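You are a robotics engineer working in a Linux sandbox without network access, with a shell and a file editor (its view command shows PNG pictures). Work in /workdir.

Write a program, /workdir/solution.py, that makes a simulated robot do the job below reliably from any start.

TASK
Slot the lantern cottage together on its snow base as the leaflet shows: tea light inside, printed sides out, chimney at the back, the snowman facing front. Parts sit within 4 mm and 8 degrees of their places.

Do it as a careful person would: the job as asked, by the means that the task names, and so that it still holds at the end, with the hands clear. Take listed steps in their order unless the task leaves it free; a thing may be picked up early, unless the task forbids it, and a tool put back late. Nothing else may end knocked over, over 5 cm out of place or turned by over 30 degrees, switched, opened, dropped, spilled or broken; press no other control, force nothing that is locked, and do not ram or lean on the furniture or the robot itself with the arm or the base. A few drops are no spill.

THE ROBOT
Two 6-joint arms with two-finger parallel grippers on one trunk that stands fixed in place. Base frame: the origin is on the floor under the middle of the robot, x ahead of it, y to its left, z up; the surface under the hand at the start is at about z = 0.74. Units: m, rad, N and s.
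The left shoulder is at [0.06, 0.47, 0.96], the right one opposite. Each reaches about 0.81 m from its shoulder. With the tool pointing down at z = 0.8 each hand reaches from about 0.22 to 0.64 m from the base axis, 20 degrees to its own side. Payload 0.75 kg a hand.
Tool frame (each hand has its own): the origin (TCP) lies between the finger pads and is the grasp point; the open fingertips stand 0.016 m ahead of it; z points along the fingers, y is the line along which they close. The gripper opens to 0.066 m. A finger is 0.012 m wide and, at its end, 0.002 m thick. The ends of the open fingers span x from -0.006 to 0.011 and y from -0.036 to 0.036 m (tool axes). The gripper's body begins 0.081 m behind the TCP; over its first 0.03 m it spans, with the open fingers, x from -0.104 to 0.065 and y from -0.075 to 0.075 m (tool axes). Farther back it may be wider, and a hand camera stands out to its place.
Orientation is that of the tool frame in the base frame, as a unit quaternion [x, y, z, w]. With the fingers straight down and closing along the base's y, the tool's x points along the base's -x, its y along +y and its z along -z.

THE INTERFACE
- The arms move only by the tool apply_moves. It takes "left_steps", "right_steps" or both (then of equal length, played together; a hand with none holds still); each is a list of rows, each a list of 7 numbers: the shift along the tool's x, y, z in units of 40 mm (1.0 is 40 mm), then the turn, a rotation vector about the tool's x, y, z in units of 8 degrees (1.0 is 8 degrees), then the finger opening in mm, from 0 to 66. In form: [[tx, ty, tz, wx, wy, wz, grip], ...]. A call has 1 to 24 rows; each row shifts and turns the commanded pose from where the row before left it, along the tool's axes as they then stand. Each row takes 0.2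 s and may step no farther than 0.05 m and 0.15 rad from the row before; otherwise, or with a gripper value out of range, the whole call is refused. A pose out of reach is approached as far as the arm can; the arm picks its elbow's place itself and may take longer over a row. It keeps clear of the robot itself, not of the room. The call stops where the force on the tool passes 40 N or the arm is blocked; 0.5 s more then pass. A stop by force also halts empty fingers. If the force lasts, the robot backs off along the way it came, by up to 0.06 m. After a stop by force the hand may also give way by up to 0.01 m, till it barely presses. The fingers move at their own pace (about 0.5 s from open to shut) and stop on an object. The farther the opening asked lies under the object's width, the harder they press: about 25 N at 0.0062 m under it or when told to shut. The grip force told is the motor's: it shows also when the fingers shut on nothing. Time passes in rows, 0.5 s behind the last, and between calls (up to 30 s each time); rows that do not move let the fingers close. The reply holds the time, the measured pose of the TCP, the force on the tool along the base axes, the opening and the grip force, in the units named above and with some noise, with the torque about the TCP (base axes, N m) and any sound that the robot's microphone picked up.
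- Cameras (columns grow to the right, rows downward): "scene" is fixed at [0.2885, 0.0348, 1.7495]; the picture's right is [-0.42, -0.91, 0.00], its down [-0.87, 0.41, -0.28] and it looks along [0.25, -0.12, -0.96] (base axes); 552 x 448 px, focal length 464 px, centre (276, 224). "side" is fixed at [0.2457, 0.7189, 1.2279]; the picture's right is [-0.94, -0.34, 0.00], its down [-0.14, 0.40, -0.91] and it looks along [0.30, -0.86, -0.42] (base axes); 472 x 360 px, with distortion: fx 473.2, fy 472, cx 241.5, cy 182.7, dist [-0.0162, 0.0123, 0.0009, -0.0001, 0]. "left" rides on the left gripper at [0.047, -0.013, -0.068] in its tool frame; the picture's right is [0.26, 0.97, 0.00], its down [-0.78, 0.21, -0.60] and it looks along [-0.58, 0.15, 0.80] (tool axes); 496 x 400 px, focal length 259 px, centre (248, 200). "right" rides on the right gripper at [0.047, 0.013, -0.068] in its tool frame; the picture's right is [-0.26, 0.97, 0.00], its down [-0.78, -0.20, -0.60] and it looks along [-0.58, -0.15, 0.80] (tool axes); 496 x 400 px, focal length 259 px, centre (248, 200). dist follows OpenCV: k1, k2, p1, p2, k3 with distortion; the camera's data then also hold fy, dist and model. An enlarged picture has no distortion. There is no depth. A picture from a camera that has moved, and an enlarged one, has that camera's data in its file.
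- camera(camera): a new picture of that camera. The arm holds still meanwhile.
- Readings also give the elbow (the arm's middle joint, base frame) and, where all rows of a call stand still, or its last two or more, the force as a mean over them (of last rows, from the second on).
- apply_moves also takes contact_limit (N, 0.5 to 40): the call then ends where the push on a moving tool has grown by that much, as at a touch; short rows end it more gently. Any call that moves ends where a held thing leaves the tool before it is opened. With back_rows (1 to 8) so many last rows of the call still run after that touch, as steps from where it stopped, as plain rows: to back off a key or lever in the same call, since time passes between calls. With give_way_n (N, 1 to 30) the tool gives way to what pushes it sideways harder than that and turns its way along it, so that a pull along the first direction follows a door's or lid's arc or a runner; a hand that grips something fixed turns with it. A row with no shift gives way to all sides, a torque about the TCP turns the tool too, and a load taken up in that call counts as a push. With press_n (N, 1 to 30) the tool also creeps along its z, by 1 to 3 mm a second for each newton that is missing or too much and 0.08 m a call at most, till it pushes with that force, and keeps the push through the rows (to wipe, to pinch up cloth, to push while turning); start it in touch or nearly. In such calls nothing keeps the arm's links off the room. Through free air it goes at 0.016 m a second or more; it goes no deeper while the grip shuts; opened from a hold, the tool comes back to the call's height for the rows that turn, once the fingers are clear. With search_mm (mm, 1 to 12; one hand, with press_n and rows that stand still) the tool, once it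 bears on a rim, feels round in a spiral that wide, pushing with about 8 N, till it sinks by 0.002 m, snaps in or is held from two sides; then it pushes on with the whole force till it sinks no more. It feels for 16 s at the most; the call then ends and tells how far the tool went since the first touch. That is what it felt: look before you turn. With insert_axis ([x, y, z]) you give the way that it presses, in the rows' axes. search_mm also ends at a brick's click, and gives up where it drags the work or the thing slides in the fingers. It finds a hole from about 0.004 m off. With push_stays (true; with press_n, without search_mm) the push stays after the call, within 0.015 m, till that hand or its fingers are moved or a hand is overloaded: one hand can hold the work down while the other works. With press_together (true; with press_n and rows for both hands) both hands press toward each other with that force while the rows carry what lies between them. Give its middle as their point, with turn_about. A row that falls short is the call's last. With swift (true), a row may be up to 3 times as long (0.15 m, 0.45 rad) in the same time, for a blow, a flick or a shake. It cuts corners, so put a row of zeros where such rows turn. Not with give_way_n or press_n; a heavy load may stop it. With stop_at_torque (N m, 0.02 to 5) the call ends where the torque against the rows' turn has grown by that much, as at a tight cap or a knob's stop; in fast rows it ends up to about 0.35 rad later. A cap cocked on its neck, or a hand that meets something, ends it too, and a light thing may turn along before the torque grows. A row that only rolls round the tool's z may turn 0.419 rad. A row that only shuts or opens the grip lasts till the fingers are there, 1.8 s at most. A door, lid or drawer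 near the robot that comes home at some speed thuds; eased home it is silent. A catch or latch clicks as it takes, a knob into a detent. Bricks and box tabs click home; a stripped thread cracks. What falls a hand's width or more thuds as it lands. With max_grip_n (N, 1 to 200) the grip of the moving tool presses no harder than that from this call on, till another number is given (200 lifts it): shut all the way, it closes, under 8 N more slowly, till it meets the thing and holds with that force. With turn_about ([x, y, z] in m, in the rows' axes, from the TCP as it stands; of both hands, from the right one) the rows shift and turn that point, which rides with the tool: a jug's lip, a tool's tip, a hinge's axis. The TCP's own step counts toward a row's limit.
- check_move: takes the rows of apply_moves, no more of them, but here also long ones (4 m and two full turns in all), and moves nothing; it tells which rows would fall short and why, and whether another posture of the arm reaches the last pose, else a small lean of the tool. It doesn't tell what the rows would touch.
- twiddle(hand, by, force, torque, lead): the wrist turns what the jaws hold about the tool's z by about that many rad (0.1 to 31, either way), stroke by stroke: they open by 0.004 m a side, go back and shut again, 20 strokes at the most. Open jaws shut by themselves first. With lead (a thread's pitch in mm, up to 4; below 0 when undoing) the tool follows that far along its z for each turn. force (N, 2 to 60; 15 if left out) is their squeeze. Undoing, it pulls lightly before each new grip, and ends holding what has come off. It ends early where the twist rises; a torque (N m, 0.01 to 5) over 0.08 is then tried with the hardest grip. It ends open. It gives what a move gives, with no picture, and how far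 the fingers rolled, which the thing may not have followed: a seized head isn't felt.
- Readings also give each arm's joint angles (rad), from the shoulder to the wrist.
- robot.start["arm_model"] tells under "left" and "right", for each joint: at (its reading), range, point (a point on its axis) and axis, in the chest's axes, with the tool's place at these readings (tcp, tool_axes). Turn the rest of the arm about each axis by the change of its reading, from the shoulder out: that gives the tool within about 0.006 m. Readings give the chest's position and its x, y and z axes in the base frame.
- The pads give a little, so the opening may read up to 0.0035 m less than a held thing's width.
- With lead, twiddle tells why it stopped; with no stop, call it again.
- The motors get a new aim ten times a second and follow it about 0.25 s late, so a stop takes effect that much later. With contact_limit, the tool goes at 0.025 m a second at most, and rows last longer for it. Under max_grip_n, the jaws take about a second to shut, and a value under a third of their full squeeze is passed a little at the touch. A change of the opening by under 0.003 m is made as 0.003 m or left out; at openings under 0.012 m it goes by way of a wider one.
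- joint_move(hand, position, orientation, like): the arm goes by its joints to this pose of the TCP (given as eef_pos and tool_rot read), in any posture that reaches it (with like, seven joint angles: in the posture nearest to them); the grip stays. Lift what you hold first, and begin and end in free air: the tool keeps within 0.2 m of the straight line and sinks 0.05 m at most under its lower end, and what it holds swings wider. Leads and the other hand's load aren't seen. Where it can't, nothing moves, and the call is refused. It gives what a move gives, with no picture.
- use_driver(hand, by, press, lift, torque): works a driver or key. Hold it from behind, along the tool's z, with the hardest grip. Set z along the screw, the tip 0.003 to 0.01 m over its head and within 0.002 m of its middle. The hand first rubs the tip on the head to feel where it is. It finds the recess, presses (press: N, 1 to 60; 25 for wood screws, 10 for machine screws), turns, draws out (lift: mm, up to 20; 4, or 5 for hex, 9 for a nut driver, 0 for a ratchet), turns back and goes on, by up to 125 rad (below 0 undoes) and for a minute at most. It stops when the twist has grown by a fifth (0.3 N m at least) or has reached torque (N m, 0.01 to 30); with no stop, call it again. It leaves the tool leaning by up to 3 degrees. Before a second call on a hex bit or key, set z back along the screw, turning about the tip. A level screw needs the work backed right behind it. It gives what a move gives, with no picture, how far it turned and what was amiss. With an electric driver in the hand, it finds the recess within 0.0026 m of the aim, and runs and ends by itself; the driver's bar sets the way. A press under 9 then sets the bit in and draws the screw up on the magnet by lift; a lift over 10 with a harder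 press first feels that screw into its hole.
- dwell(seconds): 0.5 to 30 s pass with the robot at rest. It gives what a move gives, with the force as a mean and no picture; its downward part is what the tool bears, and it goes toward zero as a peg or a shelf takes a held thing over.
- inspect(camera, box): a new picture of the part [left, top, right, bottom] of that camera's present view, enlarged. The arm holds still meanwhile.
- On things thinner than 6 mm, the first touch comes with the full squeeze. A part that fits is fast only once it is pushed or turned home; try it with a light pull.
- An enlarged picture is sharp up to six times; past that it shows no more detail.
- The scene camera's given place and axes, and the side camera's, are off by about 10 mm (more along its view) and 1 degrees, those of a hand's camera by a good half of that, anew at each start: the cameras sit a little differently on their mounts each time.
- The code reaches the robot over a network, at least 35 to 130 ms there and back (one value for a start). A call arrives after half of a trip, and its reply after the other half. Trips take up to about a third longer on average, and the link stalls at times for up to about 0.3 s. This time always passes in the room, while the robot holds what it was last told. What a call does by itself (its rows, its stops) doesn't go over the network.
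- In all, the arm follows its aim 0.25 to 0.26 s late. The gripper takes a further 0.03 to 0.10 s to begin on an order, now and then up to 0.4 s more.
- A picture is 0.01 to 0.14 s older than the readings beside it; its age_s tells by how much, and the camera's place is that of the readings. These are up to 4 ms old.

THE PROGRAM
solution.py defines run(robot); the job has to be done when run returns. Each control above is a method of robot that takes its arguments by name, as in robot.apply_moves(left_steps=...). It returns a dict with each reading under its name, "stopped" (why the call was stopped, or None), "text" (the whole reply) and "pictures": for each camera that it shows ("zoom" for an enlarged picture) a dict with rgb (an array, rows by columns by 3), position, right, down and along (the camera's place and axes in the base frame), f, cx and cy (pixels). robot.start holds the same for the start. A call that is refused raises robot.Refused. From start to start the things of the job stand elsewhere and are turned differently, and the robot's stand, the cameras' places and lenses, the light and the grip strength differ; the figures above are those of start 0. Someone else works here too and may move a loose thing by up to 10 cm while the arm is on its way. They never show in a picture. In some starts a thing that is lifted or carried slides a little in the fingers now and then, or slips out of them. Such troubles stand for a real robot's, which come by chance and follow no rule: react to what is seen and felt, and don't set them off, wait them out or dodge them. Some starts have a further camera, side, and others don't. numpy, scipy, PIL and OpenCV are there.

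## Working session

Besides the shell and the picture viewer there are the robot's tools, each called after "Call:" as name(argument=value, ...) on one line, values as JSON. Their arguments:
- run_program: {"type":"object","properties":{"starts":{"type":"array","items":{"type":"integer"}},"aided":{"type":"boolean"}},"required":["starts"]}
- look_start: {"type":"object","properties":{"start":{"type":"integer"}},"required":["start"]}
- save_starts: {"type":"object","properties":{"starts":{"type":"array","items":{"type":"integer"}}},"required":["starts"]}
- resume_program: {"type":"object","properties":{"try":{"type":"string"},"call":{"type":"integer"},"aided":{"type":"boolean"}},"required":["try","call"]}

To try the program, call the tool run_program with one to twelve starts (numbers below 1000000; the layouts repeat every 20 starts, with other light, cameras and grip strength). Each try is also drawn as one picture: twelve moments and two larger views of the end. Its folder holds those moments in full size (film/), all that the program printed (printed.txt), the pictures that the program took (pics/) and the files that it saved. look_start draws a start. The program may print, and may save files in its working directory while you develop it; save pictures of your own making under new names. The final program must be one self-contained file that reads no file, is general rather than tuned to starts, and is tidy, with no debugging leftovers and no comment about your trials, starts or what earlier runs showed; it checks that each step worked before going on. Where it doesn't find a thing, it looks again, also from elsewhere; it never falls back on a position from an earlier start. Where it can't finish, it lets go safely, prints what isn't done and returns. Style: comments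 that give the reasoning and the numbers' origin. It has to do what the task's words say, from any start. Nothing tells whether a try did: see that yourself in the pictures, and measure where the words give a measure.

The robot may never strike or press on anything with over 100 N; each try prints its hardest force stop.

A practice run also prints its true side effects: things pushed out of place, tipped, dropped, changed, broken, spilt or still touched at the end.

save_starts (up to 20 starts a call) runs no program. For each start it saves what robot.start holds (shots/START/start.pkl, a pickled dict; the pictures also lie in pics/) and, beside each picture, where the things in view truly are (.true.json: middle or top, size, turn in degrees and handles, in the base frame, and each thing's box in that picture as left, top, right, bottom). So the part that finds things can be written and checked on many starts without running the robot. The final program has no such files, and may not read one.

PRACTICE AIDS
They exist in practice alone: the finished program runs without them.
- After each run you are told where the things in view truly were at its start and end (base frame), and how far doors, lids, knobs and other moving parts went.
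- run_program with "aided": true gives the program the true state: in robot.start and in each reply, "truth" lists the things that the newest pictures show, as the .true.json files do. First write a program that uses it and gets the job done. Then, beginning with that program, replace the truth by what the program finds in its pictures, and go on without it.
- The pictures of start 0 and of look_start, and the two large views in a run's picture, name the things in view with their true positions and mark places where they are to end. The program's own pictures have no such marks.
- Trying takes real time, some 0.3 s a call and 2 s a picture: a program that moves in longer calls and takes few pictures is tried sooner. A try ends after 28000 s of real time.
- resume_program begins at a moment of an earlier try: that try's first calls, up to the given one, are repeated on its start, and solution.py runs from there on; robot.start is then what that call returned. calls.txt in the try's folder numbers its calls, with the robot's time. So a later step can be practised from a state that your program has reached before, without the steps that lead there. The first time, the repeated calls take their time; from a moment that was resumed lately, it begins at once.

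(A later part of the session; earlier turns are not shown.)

```bash
cd /workdir && cat dev/p7_*.py
```

```text
# ---------------------------------------------------------------------------------------------
# What is known of the scene, and how pictures keep it up to date.
# ---------------------------------------------------------------------------------------------

BOARD_Z = 750.0  # the table at 740 mm and the board's 10 mm; the fits refine it
FLAT = [1, 1, 0.05, 0.05, 0.05, 1]  # the freedom of a thing that lies on a level surface
SLOTTED = [0.5, 0.5, 0.3, 0.3, 1.5, 0.5]  # and the play of a plate in a slot: mm and degrees
LOOSE_FIT = [1, 1, 1, 1.5, 1.5, 1.5]  # what a part that was let go may have moved by
SLANT = 4.4  # a 3 mm plate in its 3.6 mm slot stands upright, or has tipped this far to either side


def pointing_down(x, y, z, yaw):
    return shift(x, y, z) @ turn(Z_AXIS, yaw) @ turn(Y_AXIS, 180)


def find_board(shots):
    """The board's rough pose in the base frame: the blue field with the white base in it."""
    pitch, corner = 5, np.array([-100.0, -900.0])
    grid = np.stack(np.meshgrid(np.arange(240), np.arange(360), indexing="ij"), -1) * pitch + corner
    ground = np.concatenate([grid, np.full((*grid.shape[:2], 1), BOARD_Z)], -1)
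    votes = np.zeros(grid.shape[:2], np.float32)
    for data in shots:
        picture = Picture(data, Node(camera_pose(data)))
        points = apply(inverse(picture.camera.pose), ground)
        uv = picture.pixel(np.where(points[..., 2:] > 1, points, [1e3, 1e3, 1]))
        colours = sample(picture.smoothed(1.0), uv)
        told = picture.inside(uv) & (colours.max(-1) > 60)  # the black robot tells nothing
        wood = np.percentile(features(picture.smoothed(1.0))[..., 1], 90)  # the blue lies 0.65 under it
        votes += np.where(features(colours)[..., 1] < wood - 0.5, 1, -1) * told
    span = np.stack(np.meshgrid(*[np.arange(-90, 91) * pitch] * 2, indexing="ij"), -1)
    best = []
    for yaw in range(-30, 31, 3):
        own = span @ turn(Z_AXIS, yaw)[:2, :2]
        beyond = np.maximum(BOARD_LOW - own, own - BOARD_HIGH).max(-1)
        blue = (beyond < 0) & (np.abs(own) > (75, 122)).any(-1)
        scores = cv2.filter2D(votes, -1, np.where(blue, 1, -0.6 * (beyond < 30)).astype(np.float32),
                              borderType=cv2.BORDER_CONSTANT)
        best.append((scores.max(), yaw, *grid.reshape(-1, 2)[scores.argmax()]))
    score, yaw, x, y = max(best)
    return shift(x, y, BOARD_Z) @ turn(Z_AXIS, yaw) if score > 1500 else None  # 6000 cells are blue


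def unlikeness(error):
    """The size of a difference of features, capped; being darker counts little, as shadows do that."""
    weighted = error * np.where(error[..., :1] < 0, [0.35, 1, 1], [0.7, 1, 1])
    return np.minimum(np.linalg.norm(weighted, axis=-1), 0.5)


def on_board(points, margin=0):
    return ((points[..., :2] > BOARD_LOW - margin) & (points[..., :2] < BOARD_HIGH + margin)).all(-1)


def floor_under(points, margin=0):
    """The height of the snow base, the board or the table at these places."""
    on_base = (np.abs(points[..., :2]) < (75 + margin, 122 + margin)).all(-1)
    return np.where(on_base, BASE_TOP, np.where(on_board(points, margin), 0, TABLE_Z))


class Part(Node):
    """A part of the kit.

    goals: its poses on its support, any of which will do. gates: the heights over the goal at
    which it meets a slot or a rim on the way down. grips: the hand's poses in its own frame.
    width: its size between the fingers.
    """

    def __init__(self, name, shape, support, goals, gates, grips, width):
        super().__init__(shape=shape, name=name)
        self.support, self.goals, self.gates, self.grips = support, goals, gates, grips
        self.width = width
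        self.opening, self.release = width + 22, width + 12  # to come at it, and to leave it in a tight place
        self.corners = shape.edges().reshape(-1, 3)
        self.middle = (self.corners.min(0) + self.corners.max(0)) / 2
        self.radius = np.ptp(self.corners, axis=0).mean() / 2
        self.lead = np.array([0, 0, self.corners[:, 2].min()])  # the point that meets a gate first
        self.vain = []  # the grips at which a hand has failed to arrive or to see it
        self.searches = 0
        self.rack = None  # its pose in its rack, if it has one
        self.loose = False  # it is no plate, and may lie about anywhere
        self.rests = []  # the ways in which it may lie on a level surface
        self.spread = np.diag(np.square(SLOTTED))  # the covariance of its pose as last seen
        self.zoom = 2.5  # for the last look before it goes in
        self.drop = 0.0  # how far above its place it is let go
        self.slant = 0.0  # how far it is to lean toward its printed side for the time being
        self.knocked = False  # it has met a rim since it was last seen, which may have turned it in the fingers
        self.awkward = False  # it lies where the arm that is to put it in can't take it
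        self.known = self.placed = False

    def grounded(self, pose):
        return shift(z=-apply(pose, self.corners)[:, 2].min()) @ pose

    def may_rest(self, pose, yaws):
        self.rests += [turn(Z_AXIS, yaw) @ self.grounded(pose) for yaw in yaws]

    def freedom(self, mm, degrees):
        """The covariance of a loose part's pose: it lies level unless it may lean on an edge."""
        points = apply(self.pose, self.corners)
        level = np.ptp(floor_under(points)) == 0 and on_board(points).all() == on_board(points, 10).any()
        sigmas = np.multiply(FLAT if level else 1.3, [mm, mm, mm, degrees, degrees, degrees])
        carry = adjoint(frame(self.pose[:3, :3].T, self.middle))
        return carry @ np.diag(sigmas ** 2) @ carry.T

    def stances(self):
        """The poses that it may have taken by now without leaving its place."""
        if self.name == "roof":  # it slides along its ridge
            return [self.pose @ shift(x) for x in (0, 5, -5)]
        if self.loose or isinstance(self.support, Part) and self.pose[2, 3] > RACK_TOP:  # a fir's foot holds its top
            return [self.pose]
        upright = self.pose @ turn(Y_AXIS, np.arcsin(self.pose[2, 0]) / DEG)
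        return [upright @ turn(Y_AXIS, lean) for lean in (0, SLANT, -SLANT)]

    def footing(self):
        """Where its support belongs, also if that isn't there yet."""
        support = self.support
        return support.footing() @ support.goals[0] if isinstance(support, Part) else support.world()

    def error(self):
        """The shift of its middle and its turn to the nearest of its places in the leaflet."""
        places = [self.footing() @ goal @ turn(Y_AXIS, -self.slant) for goal in self.goals]
        gaps = [gap_between(self.world() @ shift(*self.middle), place @ shift(*self.middle)) for place in places]
        return min(gaps, key=lambda gap: np.linalg.norm(gap[3:]))

    def sits(self):
        """Whether it is well within the task's 4 mm and 8 degrees of its place.

        Under the roof's weight a gable goes on tipping from about 2 degrees on, and a wall mustn't be in its way.
        """
        error = self.error()
        limit = 2.2 if "gable" in self.name else 3 if "wall" in self.name else 6
        return np.linalg.norm(error[:3]) < 3.3 and np.linalg.norm(error[3:] * [1, 1, self.name != "tea light"]) < limit


def make_parts(base):
    parts = {}

    def add(name, *more):
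        parts[name] = Part(name, *more)
        return parts[name]

    def around(pose, step):
        return [pose @ turn(Z_AXIS, yaw) for yaw in range(0, 360, step)]

    def plate(name, support, goals, gates, depth):
        shape = plate_shape(name)
        # The fingertips reach so deep from its top. Leaning a little keeps the hand off the house.
        # A gable is taken off its middle, or the camera would stand over its edge and miss its lower corner.
        top = shift(z=shape.edges()[..., 2].max() - depth)
        grips = [top @ turn(X_AXIS, lean) @ pointing_down(0, 0, FINGERTIP, yaw) @ shift(12 * ("gable" in name))
                 for lean in (0, 15, -15) for yaw in (90, -90)]
        part = add(name, shape, support, goals, gates, grips, 3)
        part.pose = part.rack = shift(*RACKS[name][:2], RACK_TOP if name in SLOTS else 3)
        part.known = True

    def slotted(name, depth):
        x, y, yaw = SLOTS[name]
        plate(name, base, [shift(x, y, BASE_TOP) @ turn(Z_AXIS, yaw)], [TAB], depth)

    # They are listed in the leaflet's order.
    light = add("tea light", tea_light_shape(), base, around(shift(RING_X, 0, BASE_TOP), 15), [4],
                around(pointing_down(0, 0, 7 + FINGERTIP, 0), 30), 36)
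    light.may_rest(np.eye(4), [0])
    for name, depth in (("door gable", 33), ("back gable", 33), ("right wall", 22), ("left wall", 22)):
        slotted(name, depth)
    # A block under the ridge, 13.7 mm deep, goes between the gables with 2 mm to spare at each end.
    roof = add("roof", roof_shape(), base, [shift(RING_X, 0, BASE_TOP + 54)], [13.7],
               around(pointing_down(1, 0, 48 + FINGERTIP, 0), 180), 3)
    roof.lead = np.array([0, 0, 28.2])
    roof.may_rest(np.eye(4), range(0, 360, 20))
    roof.zoom = light.zoom = 1  # enlarged, one fills the view and the other's faint edges get lost
    # The chimney may lie in any way, so the hand may lean from its axis by up to nearly a half turn.
    grips = [side @ shift(z=height) @ turn(Y_AXIS, lean) @ pointing_down(0, 0, FINGERTIP - depth, roll)
             for lean, height, depth in ((0, 10, 6), (55, 12.5, 4.5), (70, 12.5, 5), (90, 12.5, 6), (145, 10, 4.5))
             for side in around(np.eye(4), 90) for roll in (0, 180)[:1 + (lean > 0)]]
    chimney = add("chimney", chimney_shape(), roof, around(shift(SOCKET_X, 0, SOCKET_TOP), 90), [PEG], grips, 16)
    # The roof lies loose on the gables. Dragged by 2 mm, it tips them over, so nothing is pushed home on it.
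    roof.drop, chimney.drop = 3.0, 4.5
    chimney.rack = shift(*CHIMNEY_RACK, RACK_TOP)
    for lean in (0, 180, 90, 72, 108):  # on an end, on its side, or propped on the board's edge
        chimney.may_rest(turn(Y_AXIS, lean), range(0, 360 if lean % 180 else 90, 22))
    light.loose = roof.loose = chimney.loose = True
    slotted("tall fir foot", 20)
    slotted("short fir foot", 17)
    for size in ("tall", "short"):
        outline = OUTLINES[size + " fir foot"]
        plate(size + " fir top", parts[size + " fir foot"], [turn(Z_AXIS, a) for a in (90, -90)],
              [outline[-3][1], outline[-1][1]], 30)
    slotted("snowman", 23)
    slotted("fence", 16)
    return parts


class Scene:
    def __init__(self, rig):
        self.rig, self.robot, self.reckoner = rig, rig.robot, rig.reckoner
        self.board, self.base = Node(shape=board_shape()), Node(shape=base_shape())
        self.ring = Node(parent=self.base, shape=ring_shape(), sharp=False)  # its shading misleads
        # Under the roof the gaps between the plates are too fine and dark to tell anything: this fills them.
        self.core = Node(parent=self.base, shape=block(63, 84.4, BASE_TOP, 72, RED, RING_X), sharp=False)
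        self.parts = make_parts(self.base)

    def things(self):
        return [self.board, self.base, self.ring] + [part for part in self.parts.values() if part.known]

    def bodies(self, viewer=None):
        hands = [node for arm in self.rig.arms for node in arm.tips + arm.roots + [arm.wrist] * (arm is not viewer)]
        return self.things() + hands + [self.core] * int(self.parts["roof"].placed)

    def snap(self, arm, point=None, zoom=1):
        """A picture of a hand's camera, enlarged around a point of the board's frame if one is given."""
        if zoom == 1:
            return Picture(self.robot.camera(camera=arm.side)["pictures"][arm.side], arm.camera)
        view = Picture(self.robot.start["pictures"][arm.side], arm.camera)
        half = view.size / (2 * zoom)
        middle = np.clip(view.project(point), half, view.size - half)
        box = [int(round(v)) for v in (*(middle - half), *(middle + half))]
        return Picture(self.robot.inspect(camera=arm.side, box=box)["pictures"]["zoom"], arm.camera)

    def calibrate(self, arm):
        """Finds how the camera sits relative to the fingers, from their edges at three openings."""
        spread, mount = np.diag(np.square([5, 5, 6, 0.7, 0.7, 0.7])), arm.camera.pose
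        guesses = sorted(itertools.product((0, -9, 9), repeat=3), key=np.linalg.norm)
        for tip in arm.tips:
            tip.sharp = True
        for opening, zoom, reaches in ((66, 1, (24, 14, 8, 4, 3)), (36, 2.2, (14, 7, 4)), (12, 2.6, (12, 6, 4))):
            arm.set_grip(opening)
            picture = self.snap(arm, arm.hand.pose[:3, 3], zoom).without_colours()
            results = []
            for guess in guesses:
                arm.camera.pose = mount @ shift(*guess)
                fit = Fit([picture], arm.tips + arm.roots, {arm.camera: spread}, reaches, {arm.camera: mount})
                results.append((fit.support()[0], arm.camera.pose, fit.spread(arm.camera)))
                if results[-1][0] > 0.85:
                    break
            share, mount, spread = max(results, key=lambda result: result[0])
            arm.camera.pose, guesses = mount, guesses[:1]
        for tip in arm.tips:
            tip.sharp = False
        arm.grip = 66
        return share > 0.6

    def register(self, arm, picture, unsure=(), tries=2):
        """Fits the hand and the base to a picture. False if too few edges are where they should be."""
        expectation = self.reckoner.expect(arm)
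        free = {arm.hand: expectation[2], self.base: np.multiply(FLAT, [0.4, 0.4, 1, 1, 1, 0.15])}
        prior, mount = {node: node.pose.copy() for node in free}, arm.camera.pose.copy()
        # On the base, the tea light hardly stands out, and the house's plates tip over at a touch.
        unsure = [*unsure, *(part for part in list(self.parts.values())[:5] if floor_under(part.world()[:3, 3]) > 0)]
        bodies = [body.blunt() if body in unsure else body for body in self.bodies(arm)]
        fixed = [body for body in self.things() if not body.rides_on(arm.hand)]
        sigmas = np.sqrt(np.diag(expectation[2]))
        doubt = 2.5 * picture.f * (sigmas[:2].max() / arm.camera.world()[2, 3] + sigmas[3:].max() * DEG)  # px
        near = int(6 + picture.f / 130)
        best, poses, least = None, prior, 0.5
        for search in (doubt, 2 * doubt + 2 * near)[:tries]:
            if search > 1.3 * near:
                roll = 2 * sigmas[5] + 1
                picture.aim_camera(bodies, int(min(search, 110)), np.linspace(-roll, roll, 2 * int(roll / 2) + 1)
                                   if roll > 2 else (0,))
                arm.hand.pose, arm.camera.pose = arm.camera.world() @ inverse(mount), mount.copy()
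            rounds = (2 * near,) * int(search > 4 * near) + (near, near // 2 + 1, 3)
            fit = Fit([picture], bodies, free, rounds, prior)
            share, hits = fit.support(fixed)
            if share > least and hits > (4 if share > 0.85 else 10):  # a held part may hide nearly all
                best, poses, least = fit, {node: node.pose for node in free}, share + 0.05
            for node in free:
                node.pose = prior[node].copy()
            if least > 0.72:
                break
        for node in free:
            node.pose = poses[node]
        if best:
            change = to_six(inverse(prior[arm.hand]) @ arm.hand.pose)
            self.reckoner.learn(arm, expectation, change, best.spread(arm.hand))
        return best is not None

    def look(self, arm, unsure=(), point=None, zoom=1):
        """Takes a picture and fits the hand to it. An enlarged one may follow, which refines that if it can."""
        for _ in range(3):
            picture = self.snap(arm)
            if self.register(arm, picture, unsure):
                if zoom > 1:
                    picture = self.snap(arm, point, zoom)
                    self.register(arm, picture, unsure, 1)
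                return picture
            self.reckoner.doubt_board(6, 1)
        raise Trouble("the board isn't seen where it should be")

    def scenery(self, arm, part):
        """All but this part, as things that only hide it or stand behind it."""
        return [body.blunt() for body in self.bodies(arm) if body is not part]

    def measure(self, picture, arm, part, guesses, spread):
        """Fits a part from each guess of its pose and keeps the best. Returns how many marks it found, of how many."""
        bodies, near, results = self.scenery(arm, part) + [part], int(6 + picture.f / 130), []
        # How deep a held plate sits hardly shows, so all its guesses are drawn toward the first.
        prior = {part: guesses[0]} if part.parent else None
        for guess in guesses:
            part.pose = guess
            fit = Fit([picture], bodies, {part: spread}, (near, near // 2 + 1, 3), prior)
            share, found = fit.support()
            expected = sum(len(match[-1]) for match in fit.matches)
            results.append((share * np.sqrt(found) * (1 if results else 1.1), found, expected, part.pose))
        _, found, expected, part.pose = max(results, key=lambda result: result[0])
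        return found, expected

    def sight(self, picture, arm, part, spread=LOOSE_FIT):
        """Measures how a part stands by now. It is "seen", or else "unclear" or "gone" and keeps its pose."""
        before = part.pose
        found, expected = self.measure(picture, arm, part, part.stances(), spread)
        if found > max(6, 0.45 * expected):  # 0.6 to 0.95 of the marks are found as a rule
            return "seen"
        part.pose = before
        return "gone" if found < 0.25 * expected - 3 else "unclear"

    def check(self, arm, part, neighbours=()):
        """Looks whether a part sits in its place, and its neighbours still do. If it isn't seen, it is to be sought."""
        picture = self.look(arm, [part])
        for other in neighbours:
            self.sight(picture, arm, other)
            other.placed = other.sits()
        part.known = self.sight(picture, arm, part) == "seen"
        part.placed = part.known and part.sits()
        return part.placed

    def strangers(self, picture, arm, radius):
        """Places around the board where the picture shows something that no model explains.

        Returns them, the likeliest first, with the picture's colour cast.
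        """
        error, owners = picture.misfit(self.bodies(arm))
        pixels = np.stack(np.meshgrid(*[np.arange(n, dtype=float) for n in picture.size]), -1)
        ground = picture.at_height(pixels, 0.5 * radius)
        near = ((ground[..., :2] > BOARD_LOW - 58) & (ground[..., :2] < BOARD_HIGH + [0, 90])).all(-1)
        near &= cv2.dilate((owners >= len(self.things())).astype(np.uint8), np.ones((25, 25), np.uint8)) == 0
        odd, cast = np.zeros(near.shape, np.uint8), np.zeros(3)
        for index in (-1, 1, 0):  # the table, the base and the board, each against its own usual look
            own = near & (owners == index)
            if own.sum() > 500:
                cast = np.median(error[own], axis=0)
                odd[own] = unlikeness(error[own] - cast) > 0.22
        size = radius * picture.f / picture.camera.world()[2, 3]
        odd = cv2.morphologyEx(odd, cv2.MORPH_OPEN, np.ones((5, 5), np.uint8))  # thinner streaks are edges
        heat, places = cv2.GaussianBlur(odd.astype(np.float32), (0, 0), 0.6 * size), []
        while heat.max() > 0.22 and len(places) < 4:
            v, u = np.unravel_index(heat.argmax(), heat.shape)
            places.append(ground[v, u])
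            cv2.circle(heat, (int(u), int(v)), int(2.5 * size), 0, -1)
        return places, cast

    def identify(self, picture, arm, part, place, cast):
        """Tries each way in which the part may rest near a place. True if the best explains the picture."""
        size = part.radius * picture.f / picture.camera.world()[2, 3]
        picture, others = picture.around(place, 3.5 * size + 10), self.scenery(arm, part)
        image, without = features(picture.smoothed(0.8)) - cast, unlikeness(picture.misfit(others, cast)[0])
        reach, centre, before = int(1.2 * size), picture.project(place), part.pose

        def laid(rest, uv):
            """The part's pose if it rests so and its middle shows at this pixel."""
            middle = apply(rest, part.middle)
            floor = float(floor_under(picture.at_height(uv, middle[2])))
            return shift(*(picture.at_height(uv, middle[2] + floor) - middle)[:2], floor) @ rest

        # First its patches of colour are pushed over the picture, to where they explain it best.
        guesses = []
        for rest in part.rests:
            part.pose = laid(rest, centre)
            ids, _, _, colours = picture.draw([part])
            gains = np.zeros((2 * reach + 1,) * 2, np.float32)
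            for face in np.setdiff1d(ids, 0):
                better = np.pad(without - unlikeness(image - features(colours[face])), reach)
                gains += cv2.matchTemplate(better.astype(np.float32), (ids == face).astype(np.float32), cv2.TM_CCORR)
            _, gain, _, move = cv2.minMaxLoc(gains)
            guesses.append((gain, laid(rest, centre + move - reach)))
        guesses = [(pose, None) for _, pose in sorted(guesses, key=lambda guess: -guess[0])[:7]]
        if part.rack is not None and np.linalg.norm(place - apply(part.rack, part.middle)) < part.radius + 20:
            part.pose = part.rack
            guesses += [(stance, SLOTTED) for stance in part.stances()]
        # Then the edges decide among the best of these.
        results = [(0, 0, before, part.spread)]
        for pose, racked in guesses:
            part.pose = pose
            fit = Fit([picture], others + [part], {part: racked or part.freedom(4, 8)},
                      (int(0.2 * size) + 4, int(0.1 * size) + 3, 4, 3))
            error, owners = picture.misfit(others + [part], cast)
            gain = (without - unlikeness(error))[owners == len(others)].sum() / (np.pi * size ** 2)
            share, hits = fit.support()
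            if share > 0.55 and hits > 12:  # it would look much the same standing where its rack is, but can't
                results.append((gain * share * (1.3 if racked else 1), share, part.pose, fit.spread(part)))
        score, _, pose, spread = max(results, key=lambda result: result[0])
        part.known = score > 0.025
        part.pose, part.spread = (pose, spread) if part.known else results[0][2:]
        return part.known

    def search(self, picture, arm, part):
        """Seeks a part in its place if it was last there, and else wherever something odd shows."""
        if np.linalg.norm(part.error()[:3]) < 8 and self.sight(picture, arm, part) == "seen":
            part.known, part.placed = True, part.sits()
            return True
        places, cast = self.strangers(picture, arm, part.radius)
        last = apply(part.pose, part.middle)  # white things don't stand out on the snow
        places += [last] * int(picture.inside(picture.project(last)))
        if not any(self.identify(picture, arm, part, place, cast) for place in places):
            return False
        # A picture hardly tells how far off a thing is: if it seems sunk into what it lies on, it is nearer.
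        points = apply(part.pose, part.shape.points())
        ray = picture.camera.world()[:3, 3] - points.mean(0)
        part.pose = shift(*ray / ray[2] * max((floor_under(points, -2) - points[:, 2]).max(), 0)) @ part.pose
        return True

    def obstacles(self, ignore=()):
        """A search tree of the surfaces that stand up from the board."""
        points = np.concatenate([apply(body.world(), body.shape.points()) for body in self.things()
                                 if body not in ignore])
        return cKDTree(points[points[:, 2] > 1])

    def hull(self, arm, opening, held=()):
        """Points on the gripper and on what it holds, in its own frame."""
        points = [arm.wrist.shape.points(10)] + [apply(part.pose, part.shape.points()) for part in held]
        for sign, tip, root in zip((1, -1), arm.tips, arm.roots):
            points += [node.shape.points() + (0, sign * opening / 2, 0) for node in (tip, root)]
        return np.concatenate(points)


def room(tree, pose, points, enough=25):
    """How far the points of a body in this pose keep from the obstacles, up to enough."""
    return min(tree.query(apply(pose, points), distance_upper_bound=enough)[0].min(), enough)


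def headroom(pose, points):
    """How far the points of a body in this pose keep above the board and the table."""
    points = apply(pose, points)
    return (points[:, 2] - np.where(on_board(points, 2), 0, TABLE_Z)).min()
```

```bash
cd /workdir && grep -n "left wall" runs/035_start61/trace.txt | head -40; echo; grep -n -E "review|sits (roof|chimney)|sits c[0-9]+ (roof|chimney)|^grasp|set_down|^seat" runs/035_start79/trace.txt | head -70
```

```text
100:grasp c116 t229 left wall lean 0
102:  #32 c118 l z1.0 ok 0.95/297 dh [ 0.  -0.1 -0.1  0.1  0.   0.1] | left wall 0.96/50 [-0.1  0.   0.  -0.  -0.3 -0.1]
104:  #33 c122 l z1.0 ok 0.97/328 dh [-0.2  0.2  0.2 -0.   0.  -0.1] | left wall 0.93/43 [-0.  -0.   0.3  0.  -0.1 -0. ]
105:seat c122 t244 left wall [25.1 40.7 14.5]
107:  #34 c124 l z1.0 ok 0.95/279 dh [ 0.1  0.2 -0.  -0.   0.1 -0. ] | left wall 1.00/56 [-0.   0.2 -0.   0.2  0.   0. ]
109:  #36 c127 l z2.5 ok 0.96/71 dh [-0.  -0.   0.1 -0.   0.   0. ] | left wall 0.87/93 [ 0.5 -1.3  0.2 -1.  -0.4  0. ]
119:  #38 c139 l z2.5 ok 0.73/70 dh [-0.3 -0.6 -0.2  0.1 -0.  -0.1] | left wall 0.98/107 [-0.6  0.9 -0.3  0.8  0.6  0.1]
129:  # | left wall 0.98/44 [ 0.3  0.2  0.2 -0.1  0.1 -0.1]
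130:  sits c151 left wall True [ 0.1 -0.1 -0.2 -0.1 -0.1  0.1]
158:  # | left wall 0.81/110 [-0.4  0.3  0.  -0.2 -3.1 -0.2]
159:  sits c172 left wall False [-0.5 -1.9 -0.2  3.  -0.4  0.3]
162:  #47 c175 l z2.4 | left wall 0.82/137 [-1.2  0.1  0.1  0.2  0.2 -0.1]
163:  sits c175 left wall True [-0.5 -3.  -0.2  2.8 -0.2  0.3]

25:grasp c32 t84 tea light lean 0
30:seat c38 t111 tea light [24.7 -0.  14.5]
40:grasp c48 t126 door gable lean 0
45:seat c54 t139 door gable [-6.6  0.1 14.5]
57:grasp c70 t162 back gable lean 0
62:seat c77 t177 back gable [56.6  0.3 14.5]
74:grasp c94 t203 right wall lean 0
79:seat c100 t216 right wall [ 25.2 -40.4  14.5]
98:grasp c116 t244 left wall lean 0
103:seat c122 t260 left wall [25.1 40.6 14.5]
120:grasp c136 t281 door gable lean 5
129:grasp c145 t300 back gable lean 5
137:review c154 t316 
148:  review c157 True
149:grasp c157 t321 roof lean 0
154:seat c163 t337 roof [25.1 -0.  68.5]
165:  sits c177 roof True [ 0.9  0.  -0.9 -0.   0.4 -0.5]
166:grasp c177 t360 chimney lean 0
172:seat c185 t376 chimney [ 47.7   0.  129.6]
176:  sits c188 roof True [ 1.3  0.1 -1.3 -0.   0.4 -0.8]
185:  sits c197 chimney True [ 1.9 -0.4 -1.5 -0.   0.6 -0.8]
186:review c197 t394 
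194:  sits c200 roof True [ 1.4  0.3 -1.3 -0.1 -0.1 -0.7]
196:  sits c200 chimney True [ 2.6 -1.  -0.9  0.2  0.6 -1.1]
202:  review c203 False
203:grasp c203 t404 chimney lean 1
209:set_down c210 t419 chimney [-105.    10.     9.5]
220:grasp c221 t444 roof lean 0
225:set_down c227 t461 roof [-90. 190.   0.]
236:grasp c236 t481 back gable lean 5
244:review c245 t508 
255:  review c248 True
256:grasp c248 t512 roof lean 0
261:seat c254 t527 roof [25.  -0.1 68.6]
272:  sits c267 roof True [ 0.2  0.1 -0.2  0.   0.1 -0.4]
273:grasp c267 t546 chimney lean 0
278:seat c274 t564 chimney [ 48.9  -0.  128.9]
282:  sits c278 roof True [ 0.2  0.1 -0.2  0.1  0.1 -0.4]
291:  sits c288 chimney True [ 0.4 -0.4 -0.4  0.3  0.2 -0.7]
292:review c288 t585 
300:  sits c291 roof True [ 0.7 -0.3 -0.7 -0.2 -0.  -0.8]
302:  sits c291 chimney True [ 0.4 -0.4 -0.4  0.3  0.2 -0.7]
303:  review c291 True
312:grasp c307 t622 tall fir foot lean 0
317:seat c313 t635 tall fir foot [25.  87.8 14.6]
331:grasp c329 t662 short fir foot lean 15
336:seat c336 t680 short fir foot [ 14.9 -88.2  14.5]
348:grasp c348 t694 tall fir top lean 0
353:seat c354 t706 tall fir top [25.5 88.2 14.5]
375:grasp c380 t741 short fir top lean 15
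380:seat c386 t754 short fir top [ 15.3 -88.   14.5]
400:grasp c410 t784 snowman lean 15
405:seat c416 t796 snowman [-52.1 -55.   14.5]
417:grasp c430 t814 fence lean 15
422:seat c436 t825 fence [-55.4  59.8  14.5]
434:review c451 t846 
442:  sits c454 roof True [ 0.6  0.3 -1.6  0.3 -0.1 -0.4]
444:  sits c454 chimney True [ 0.4  1.   1.2 -1.1  0.2 -0.5]
457:  review c454 True
466:review c468 t884 
470:  sits c471 roof True [ 0.9  0.3 -1.6 -0.   0.1 -0.4]
472:  sits c471 chimney True [ 0.8  1.1  1.5 -1.3  0.1 -0.5]
485:  review c471 True
```

```bash
cd /workdir && cat dev/p1_*.py dev/p2_*.py dev/p3_*.py
```

```text
import itertools

import cv2
import numpy as np
from scipy.spatial import cKDTree
from scipy.spatial.transform import Rotation

# ---------------------------------------------------------------------------------------------
# Poses. Lengths are in mm throughout; metres appear only where the robot is read.
# ---------------------------------------------------------------------------------------------

X_AXIS, Y_AXIS, Z_AXIS = np.eye(3)
DEG = np.pi / 180


def unit(v):
    v = np.asarray(v, float)
    return v / np.linalg.norm(v)


def frame(rot=np.eye(3), at=(0, 0, 0)):
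    pose = np.eye(4)
    pose[:3, :3], pose[:3, 3] = rot, at
    return pose


def shift(x=0.0, y=0.0, z=0.0):
    return frame(at=(x, y, z))


def turn(axis, degrees):
    return frame(Rotation.from_rotvec(unit(axis) * degrees * DEG).as_matrix())


def inverse(pose):
    return frame(pose[:3, :3].T, -pose[:3, :3].T @ pose[:3, 3])


def apply(pose, points):
    return np.asarray(points, float) @ pose[:3, :3].T + pose[:3, 3]


def to_pose(six):
    """A pose from a shift (mm) and a rotation vector (degrees)."""
    return frame(Rotation.from_rotvec(np.asarray(six[3:], float) * DEG).as_matrix(), six[:3])


def to_six(pose):
    return np.r_[pose[:3, 3], Rotation.from_matrix(pose[:3, :3]).as_rotvec() / DEG]


def squared_up(pose):
    """The nearest pose whose axes are exactly at right angles; readings come rounded."""
    u, _, vt = np.linalg.svd(pose[:3, :3])
    return frame(u @ vt, pose[:3, 3])


def heading(v):
    return np.arctan2(v[1], v[0]) / DEG


def wrap(degrees, period=360):
    return (degrees + period / 2) % period - period / 2


# ---------------------------------------------------------------------------------------------
# Solids made of flat coloured faces.
# ---------------------------------------------------------------------------------------------

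class Shape:
    """Faces are loops that run anticlockwise as seen from outside; further loops are holes."""

    def __init__(self):
        self.loops, self.colours, self.normals, self.offsets = [], [], [], []
        self._edges = self._points = None

    def face(self, loop, colour, holes=()):
        loop = np.asarray(loop, float)
        normal = np.cross(loop, np.roll(loop, -1, 0)).sum(0)
        if np.linalg.norm(normal) > 1e-6:
            self.loops.append([loop] + [np.asarray(h, float) for h in holes])
            self.colours.append(colour)
            self.normals.append(unit(normal))
            self.offsets.append(unit(normal) @ loop.mean(0))
        return self

    def band(self, low, high, colour):
        """The faces between two loops with equally many corners."""
        for i in range(len(low)):
            self.face([low[i - 1], low[i], high[i], high[i - 1]], colour)
        return self

    def prism(self, low, high, colour, top=None, bottom=None, holes=()):
        self.band(low, high, colour).face(high, top or colour, holes)
        return self.face(low[::-1], bottom or colour)

    def add(self, other, pose=np.eye(4)):
        for loops, colour in zip(other.loops, other.colours):
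            self.face(apply(pose, loops[0]), colour, [apply(pose, h) for h in loops[1:]])
        return self

    def edges(self):
        """Every edge once, as an array of end point pairs."""
        if self._edges is None:
            found = {}
            for loop in (loop for loops in self.loops for loop in loops):
                for a, b in zip(loop, np.roll(loop, 1, 0)):
                    found[tuple(sorted([tuple(a.round(2)), tuple(b.round(2))]))] = (a, b)
            self._edges = np.array(list(found.values()))
        return self._edges

    def points(self, pitch=6):
        """Points all over the surface, to measure distances with."""
        if self._points is None:
            found = []
            for loop in (loops[0] for loops in self.loops):
                middle = loop.mean(0)
                for a, b in zip(loop - middle, np.roll(loop, 1, 0) - middle):
                    along, out = (np.linspace(0, 1, int(d / pitch) + 2) for d in np.linalg.norm([b - a, a], axis=1))
                    found.append((middle + out[:, None, None] * (a + along[:, None] * (b - a))).reshape(-1, 3))
            found = np.concatenate(found)
            self._points = found[np.unique(np.rint(found / (0.7 * pitch)), axis=0, return_index=True)[1]]
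        return self._points


def rect(dx, dy, z, x=0.0, y=0.0):
    return np.array([[x + i * dx / 2, y + j * dy / 2, z] for i, j in ((-1, -1), (1, -1), (1, 1), (-1, 1))])


def circle(radius, z, x=0.0, y=0.0, corners=24):
    a = np.arange(corners) * 2 * np.pi / corners
    return np.c_[x + radius * np.cos(a), y + radius * np.sin(a), np.full(corners, z)]


def block(dx, dy, z0, z1, colour, x=0.0, y=0.0, **more):
    return Shape().prism(rect(dx, dy, z0, x, y), rect(dx, dy, z1, x, y), colour, **more)


def sink_slot(shape, dx, dy, top, floor, rim, inside, x=0.0, y=0.0):
    """Adds the faces of a slot with a 1 mm chamfer and returns its mouth."""
    mouth, throat, foot = rect(dx + 2, dy + 2, top, x, y), rect(dx, dy, top - 1, x, y), rect(dx, dy, floor, x, y)
    shape.band(mouth, throat, rim).band(throat, foot, inside).face(foot, inside)
    return mouth


# ---------------------------------------------------------------------------------------------
# The kit. Sizes and colours are measured from close pictures, places follow the leaflet's plan.
# The board's frame has its origin on the board's top under the middle of the snow base; x runs
# to the back and y to the left. Where the board and the loose things lie is found by looking.
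# ---------------------------------------------------------------------------------------------

WHITE, BLUE, GOLD, TAN = (210, 210, 212), (81, 104, 135), (210, 162, 68), (166, 142, 110)
WOOD, DARK, BLACK, SHADE = (175, 145, 108), (100, 100, 102), (55, 54, 53), (85, 67, 48)
RED, GREEN, TEAL, BROWN = (165, 45, 56), (39, 82, 56), (70, 150, 145), (148, 104, 65)
CREAM, FLAME, STAR, CLAY = (221, 221, 214), (255, 195, 90), (235, 188, 70), (170, 115, 92)
BRICK, HARDBOARD, GREY, PALE = (146, 80, 59), (150, 115, 80), (150, 158, 178), (235, 232, 232)
SNOW, WINDOW = (255, 255, 255), (255, 240, 195)

TABLE_Z, RACK_TOP, RACK_DEPTH, BASE_TOP = -10.0, 13.0, 10.0, 14.5
BOARD_LOW, BOARD_HIGH = np.array([-160.0, -340.0]), np.array([120.0, 340.0])
TAB, SLOT_WIDTH, SLOT_PLAY = 9.0, 3.6, 0.7  # a tab's height; a slot's width and its extra length
RING_X, SOCKET_X, SOCKET_TOP, PEG = 25.0, 24.0, 60.0, 9.5
CHIMNEY_RACK = (-125.0, -70.0)

# For each plate: its rack (x, y) and the width of what stands in the rack's slot.
RACKS = {"door gable": (80, 180, 56), "back gable": (80, 285, 44), "right wall": (0, 190, 36),
         "left wall": (0, 285, 36), "tall fir foot": (80, -185, 20), "short fir foot": (0, -185, 20),
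         "tall fir top": (80, -280, 54), "short fir top": (0, -280, 46), "snowman": (-90, -280, 16),
         "fence": (-90, -190, 40)}

# The base's slots (x, y) and the turn that brings the print, which faces front in the rack, outside.
SLOTS = {"door gable": (-6.5, 0, 0), "back gable": (56.5, 0, 180), "right wall": (25, -40.5, 90),
         "left wall": (25, 40.5, -90), "tall fir foot": (25, 88, 0), "short fir foot": (15, -88, 0),
         "snowman": (-52, -55, 0), "fence": (-55, 60, 0)}

# Half of each plate's outline (y, z) from its shoulder up. A fir's foot has its slit at the top,
# and its top has it at the bottom.
GABLE, WALL = [(42, 0), (42, 61), (0, 96)], [(29, 0), (29, 60.5)]
OUTLINES = {
    "door gable": GABLE, "back gable": GABLE, "right wall": WALL, "left wall": WALL,
    "tall fir foot": [(27, 0), (27, 9.5), (17.3, 31), (21.6, 31), (11.4, 55), (2.8, 55), (1.8, 54), (1.8, 28)],
    "short fir foot": [(23, 0), (23, 7), (14.5, 24.4), (18.4, 24.4), (9.8, 43), (2.8, 43), (1.8, 42), (1.8, 21.6)],
    "tall fir top": [(1.8, 29.5), (1.8, 1), (2.8, 0), (27, 0), (27, 10.3), (17.3, 32), (21.6, 32), (10.8, 57.4),
                     (14.6, 57.4), (3.2, 78.8)],
    "short fir top": [(1.8, 23.5), (1.8, 1), (2.8, 0), (23, 0), (23, 8.7), (14.9, 25.4), (18.4, 25.4), (9.4, 45.4),
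                      (12.6, 45.4), (3.2, 58.8)],
    "snowman": [(11.2, 0), (11.2, 1), (13.9, 4.8), (15.1, 10.9), (13.8, 17.2), (7.8, 24.2), (10.1, 30.9),
                (9.4, 35.3), (7.6, 37.5), (7.6, 49.5)],
    "fence": [(32, 0), (32, 27), (28, 31), (24, 27), (24, 22), (18, 22), (18, 27), (14, 31), (10, 27), (10, 22),
              (4, 22), (4, 27), (0, 31)]}
STAR_OUTLINE = [(9.1, 0), (6.5, 7.1), (10.1, 12.2), (3.8, 13.1), (0, 18.2)]

# The patches of the prints that stand out: the range of y, the range of z and the colour.
SNOW_STRIP = 2.8  # along the foot of the house
PRINTS = {
    "door gable": [(-36, -18, 18.5, 40.5, WINDOW), (18, 36, 18.5, 40.5, WINDOW), (-12, 12, 0, 45.5, SNOW),
                   (-10, 10, 0, 43.5, GREEN)],
    "back gable": [(-9, 9, 20.5, 42.5, WINDOW)],
    "right wall": [(-24, -6, 20.5, 42.5, WINDOW), (6, 24, 20.5, 42.5, WINDOW)],
    "left wall": [(-24, -6, 20.5, 42.5, WINDOW), (6, 24, 20.5, 42.5, WINDOW)],
    "snowman": [(-7.6, 7.6, 39, 49.5, BLACK), (-7.8, 7.8, 22.5, 26, RED), (-8, -4, 14, 22.5, RED)]}


def mirrored(half):
    return list(half) + [(-y, z) for y, z in half[::-1] if y]


def slab(half, x0, x1, rim, front=None, back=None):
    """A mirrored outline (y, z), drawn out along x."""
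    outline = np.array(mirrored(half), float)
    low, high = (np.c_[np.full(len(outline), x), outline] for x in (x0, x1))
    return Shape().prism(low, high, rim, top=back, bottom=front)


def plate_shape(name):
    """A 3 mm plate. Its origin is the middle of its shoulder, and its print faces -x."""
    outline, tab = OUTLINES[name], RACKS[name][2] / 2
    colour = GREEN if "tall" in name else TEAL if "short" in name else {"snowman": PALE, "fence": BROWN}.get(name, RED)
    if name not in SLOTS:
        star = slab(STAR_OUTLINE, -1.5, 1.5, colour, STAR, STAR)
        return slab(outline, -1.5, 1.5, colour).add(star, shift(z=outline[-1][1]))
    foot = [(tab, -TAB), (tab, 0), outline[0]]
    shape = slab(foot + outline[1:], -1.5, 1.5, colour, back=colour if "fir" in name else TAN)
    patches = [(mirrored(foot + [(outline[0][0], SNOW_STRIP)]), SNOW)] * (colour == RED)
    patches += [([(y0, z0), (y1, z0), (y1, z1), (y0, z1)], paint) for y0, y1, z0, z1, paint in PRINTS.get(name, ())]
    for layer, (patch, paint) in enumerate(patches):  # each lies a hair's breadth over the last
        shape.face([(-1.505 - 0.005 * layer, y, z) for y, z in patch[::-1]], paint)
    return shape


def holder(size, hole, z0, z1, floor, colour, x, y):
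    """A block with a chamfered hole."""
    shape = Shape()
    mouth = sink_slot(shape, *hole, z1, floor, colour, SHADE, x, y)
    return shape.prism(rect(*size, z0, x, y), rect(*size, z1, x, y), colour, holes=[mouth])


def board_shape():
    shape = block(*(BOARD_HIGH - BOARD_LOW), TABLE_Z, 0, HARDBOARD, *(BOARD_HIGH + BOARD_LOW) / 2, top=BLUE)
    for i, j in ((-1, -1), (-1, 1), (1, -1), (1, 1)):  # the corner blocks that hold the base
        shape.add(block(4.2, 22.4, 0, 8.2, TAN, i * 78.1, j * 116))
        shape.add(block(18.2, 4.2, 0, 8.2, TAN, i * 66.9, j * 125.1))
    for x, y, width in RACKS.values():
        shape.add(holder((15.6, width + 13.7), (SLOT_WIDTH, width + SLOT_PLAY), 0, RACK_TOP, 3, TAN, x, y))
    return shape.add(holder((19.8, 19.8), (11.8, 11.8), 0, RACK_TOP, 3, TAN, *CHIMNEY_RACK))


def base_shape():
    shape, mouths = Shape(), []
    for name, (x, y, yaw) in SLOTS.items():
        size = (SLOT_WIDTH, RACKS[name][2] + SLOT_PLAY)[::-1 if yaw % 180 else 1]
        mouths.append(sink_slot(shape, *size, BASE_TOP, BASE_TOP - 10, (200, 200, 203), DARK, x, y))
    return shape.prism(rect(150, 244, 0), rect(150, 244, BASE_TOP), GREY, top=WHITE, holes=mouths)


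def ring_shape():
    shape = Shape().face(circle(19, BASE_TOP + 0.1, RING_X), DARK)  # it lies in the tea light's shadow
    ring = [circle(r, BASE_TOP + z, RING_X) for r, z in ((22.4, 0), (22.4, 4), (19.5, 4), (19, 3.5), (19, 0))]
    for outer, inner in zip(ring, ring[1:]):
        shape.band(outer, inner, GOLD)
    return shape


def roof_shape():
    """Its origin lies midway between the eaves, and its ridge runs along x, to the chimney's socket."""
    shape = slab([(0, 41.9), (50, 0), (50, 4.2), (0, 45.8)], -40, 40, WHITE)
    shape.add(block(49, 3, 43, 59.7, GOLD, -11.5))
    return shape.add(holder((19.8, 19.8), (11.8, 11.8), 34, SOCKET_TOP, SOCKET_TOP - 11, CLAY, SOCKET_X, 0))


def tea_light_shape():
    shape = Shape().prism(circle(18, 0), circle(18, 17), np.multiply(CREAM, 1.6), top=CREAM)  # its side glows
    flame = [circle(r, z, corners=8) for r, z in ((2.3, 17), (4.3, 22), (3.2, 27), (0.4, 33))]
    for low, high in zip(flame, flame[1:]):
        shape.band(low, high, FLAME)
    return shape


def chimney_shape():
    """Its origin is where the peg leaves the body."""
    return block(16, 16, 0, 29 - PEG, BRICK, top=WHITE, bottom=(175, 175, 177)).add(block(11, 11, -PEG, 0, TAN))


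# The gripper, in the tool's frame. A finger is given by its sections: z, the range of x, how far
# its inner face recedes on the -x side, and its thickness.
FINGERTIP = 16.0
FINGER = [(16, -5, 5, 0, 1.6), (-14, -15.8, 10.6, 3, 15.4), (-30, -21, 15, 4.5, 23), (-40, -25, 21, 5.5, 26),
          (-62, -32, 21, 7.7, 26)]


def finger_shape(sign, sections):
    loops = [np.array([[x0, sign * y, z], [x1, sign * y / 6, z], [x1, sign * t, z], [x0, sign * t, z]])[::sign]
             for z, x0, x1, y, t in sections]
    shape = Shape().face(loops[0], BLACK).face(loops[-1][::-1], BLACK)
    for high, low in zip(loops, loops[1:]):
        for i in range(4):  # its sides are twisted, so each is made of two triangles
            shape.face([low[i - 1], low[i], high[i]], BLACK).face([low[i - 1], high[i], high[i - 1]], BLACK)
    return shape


def wrist_shape():
    """The finger rail, the housing on one side of it and the camera on the other."""
    shape = block(60, 150, -125, -81, BLACK, -5).add(block(104, 64, -140, -81, BLACK, -52))
    return shape.add(block(40, 64, -110, -56, BLACK, 45))
```

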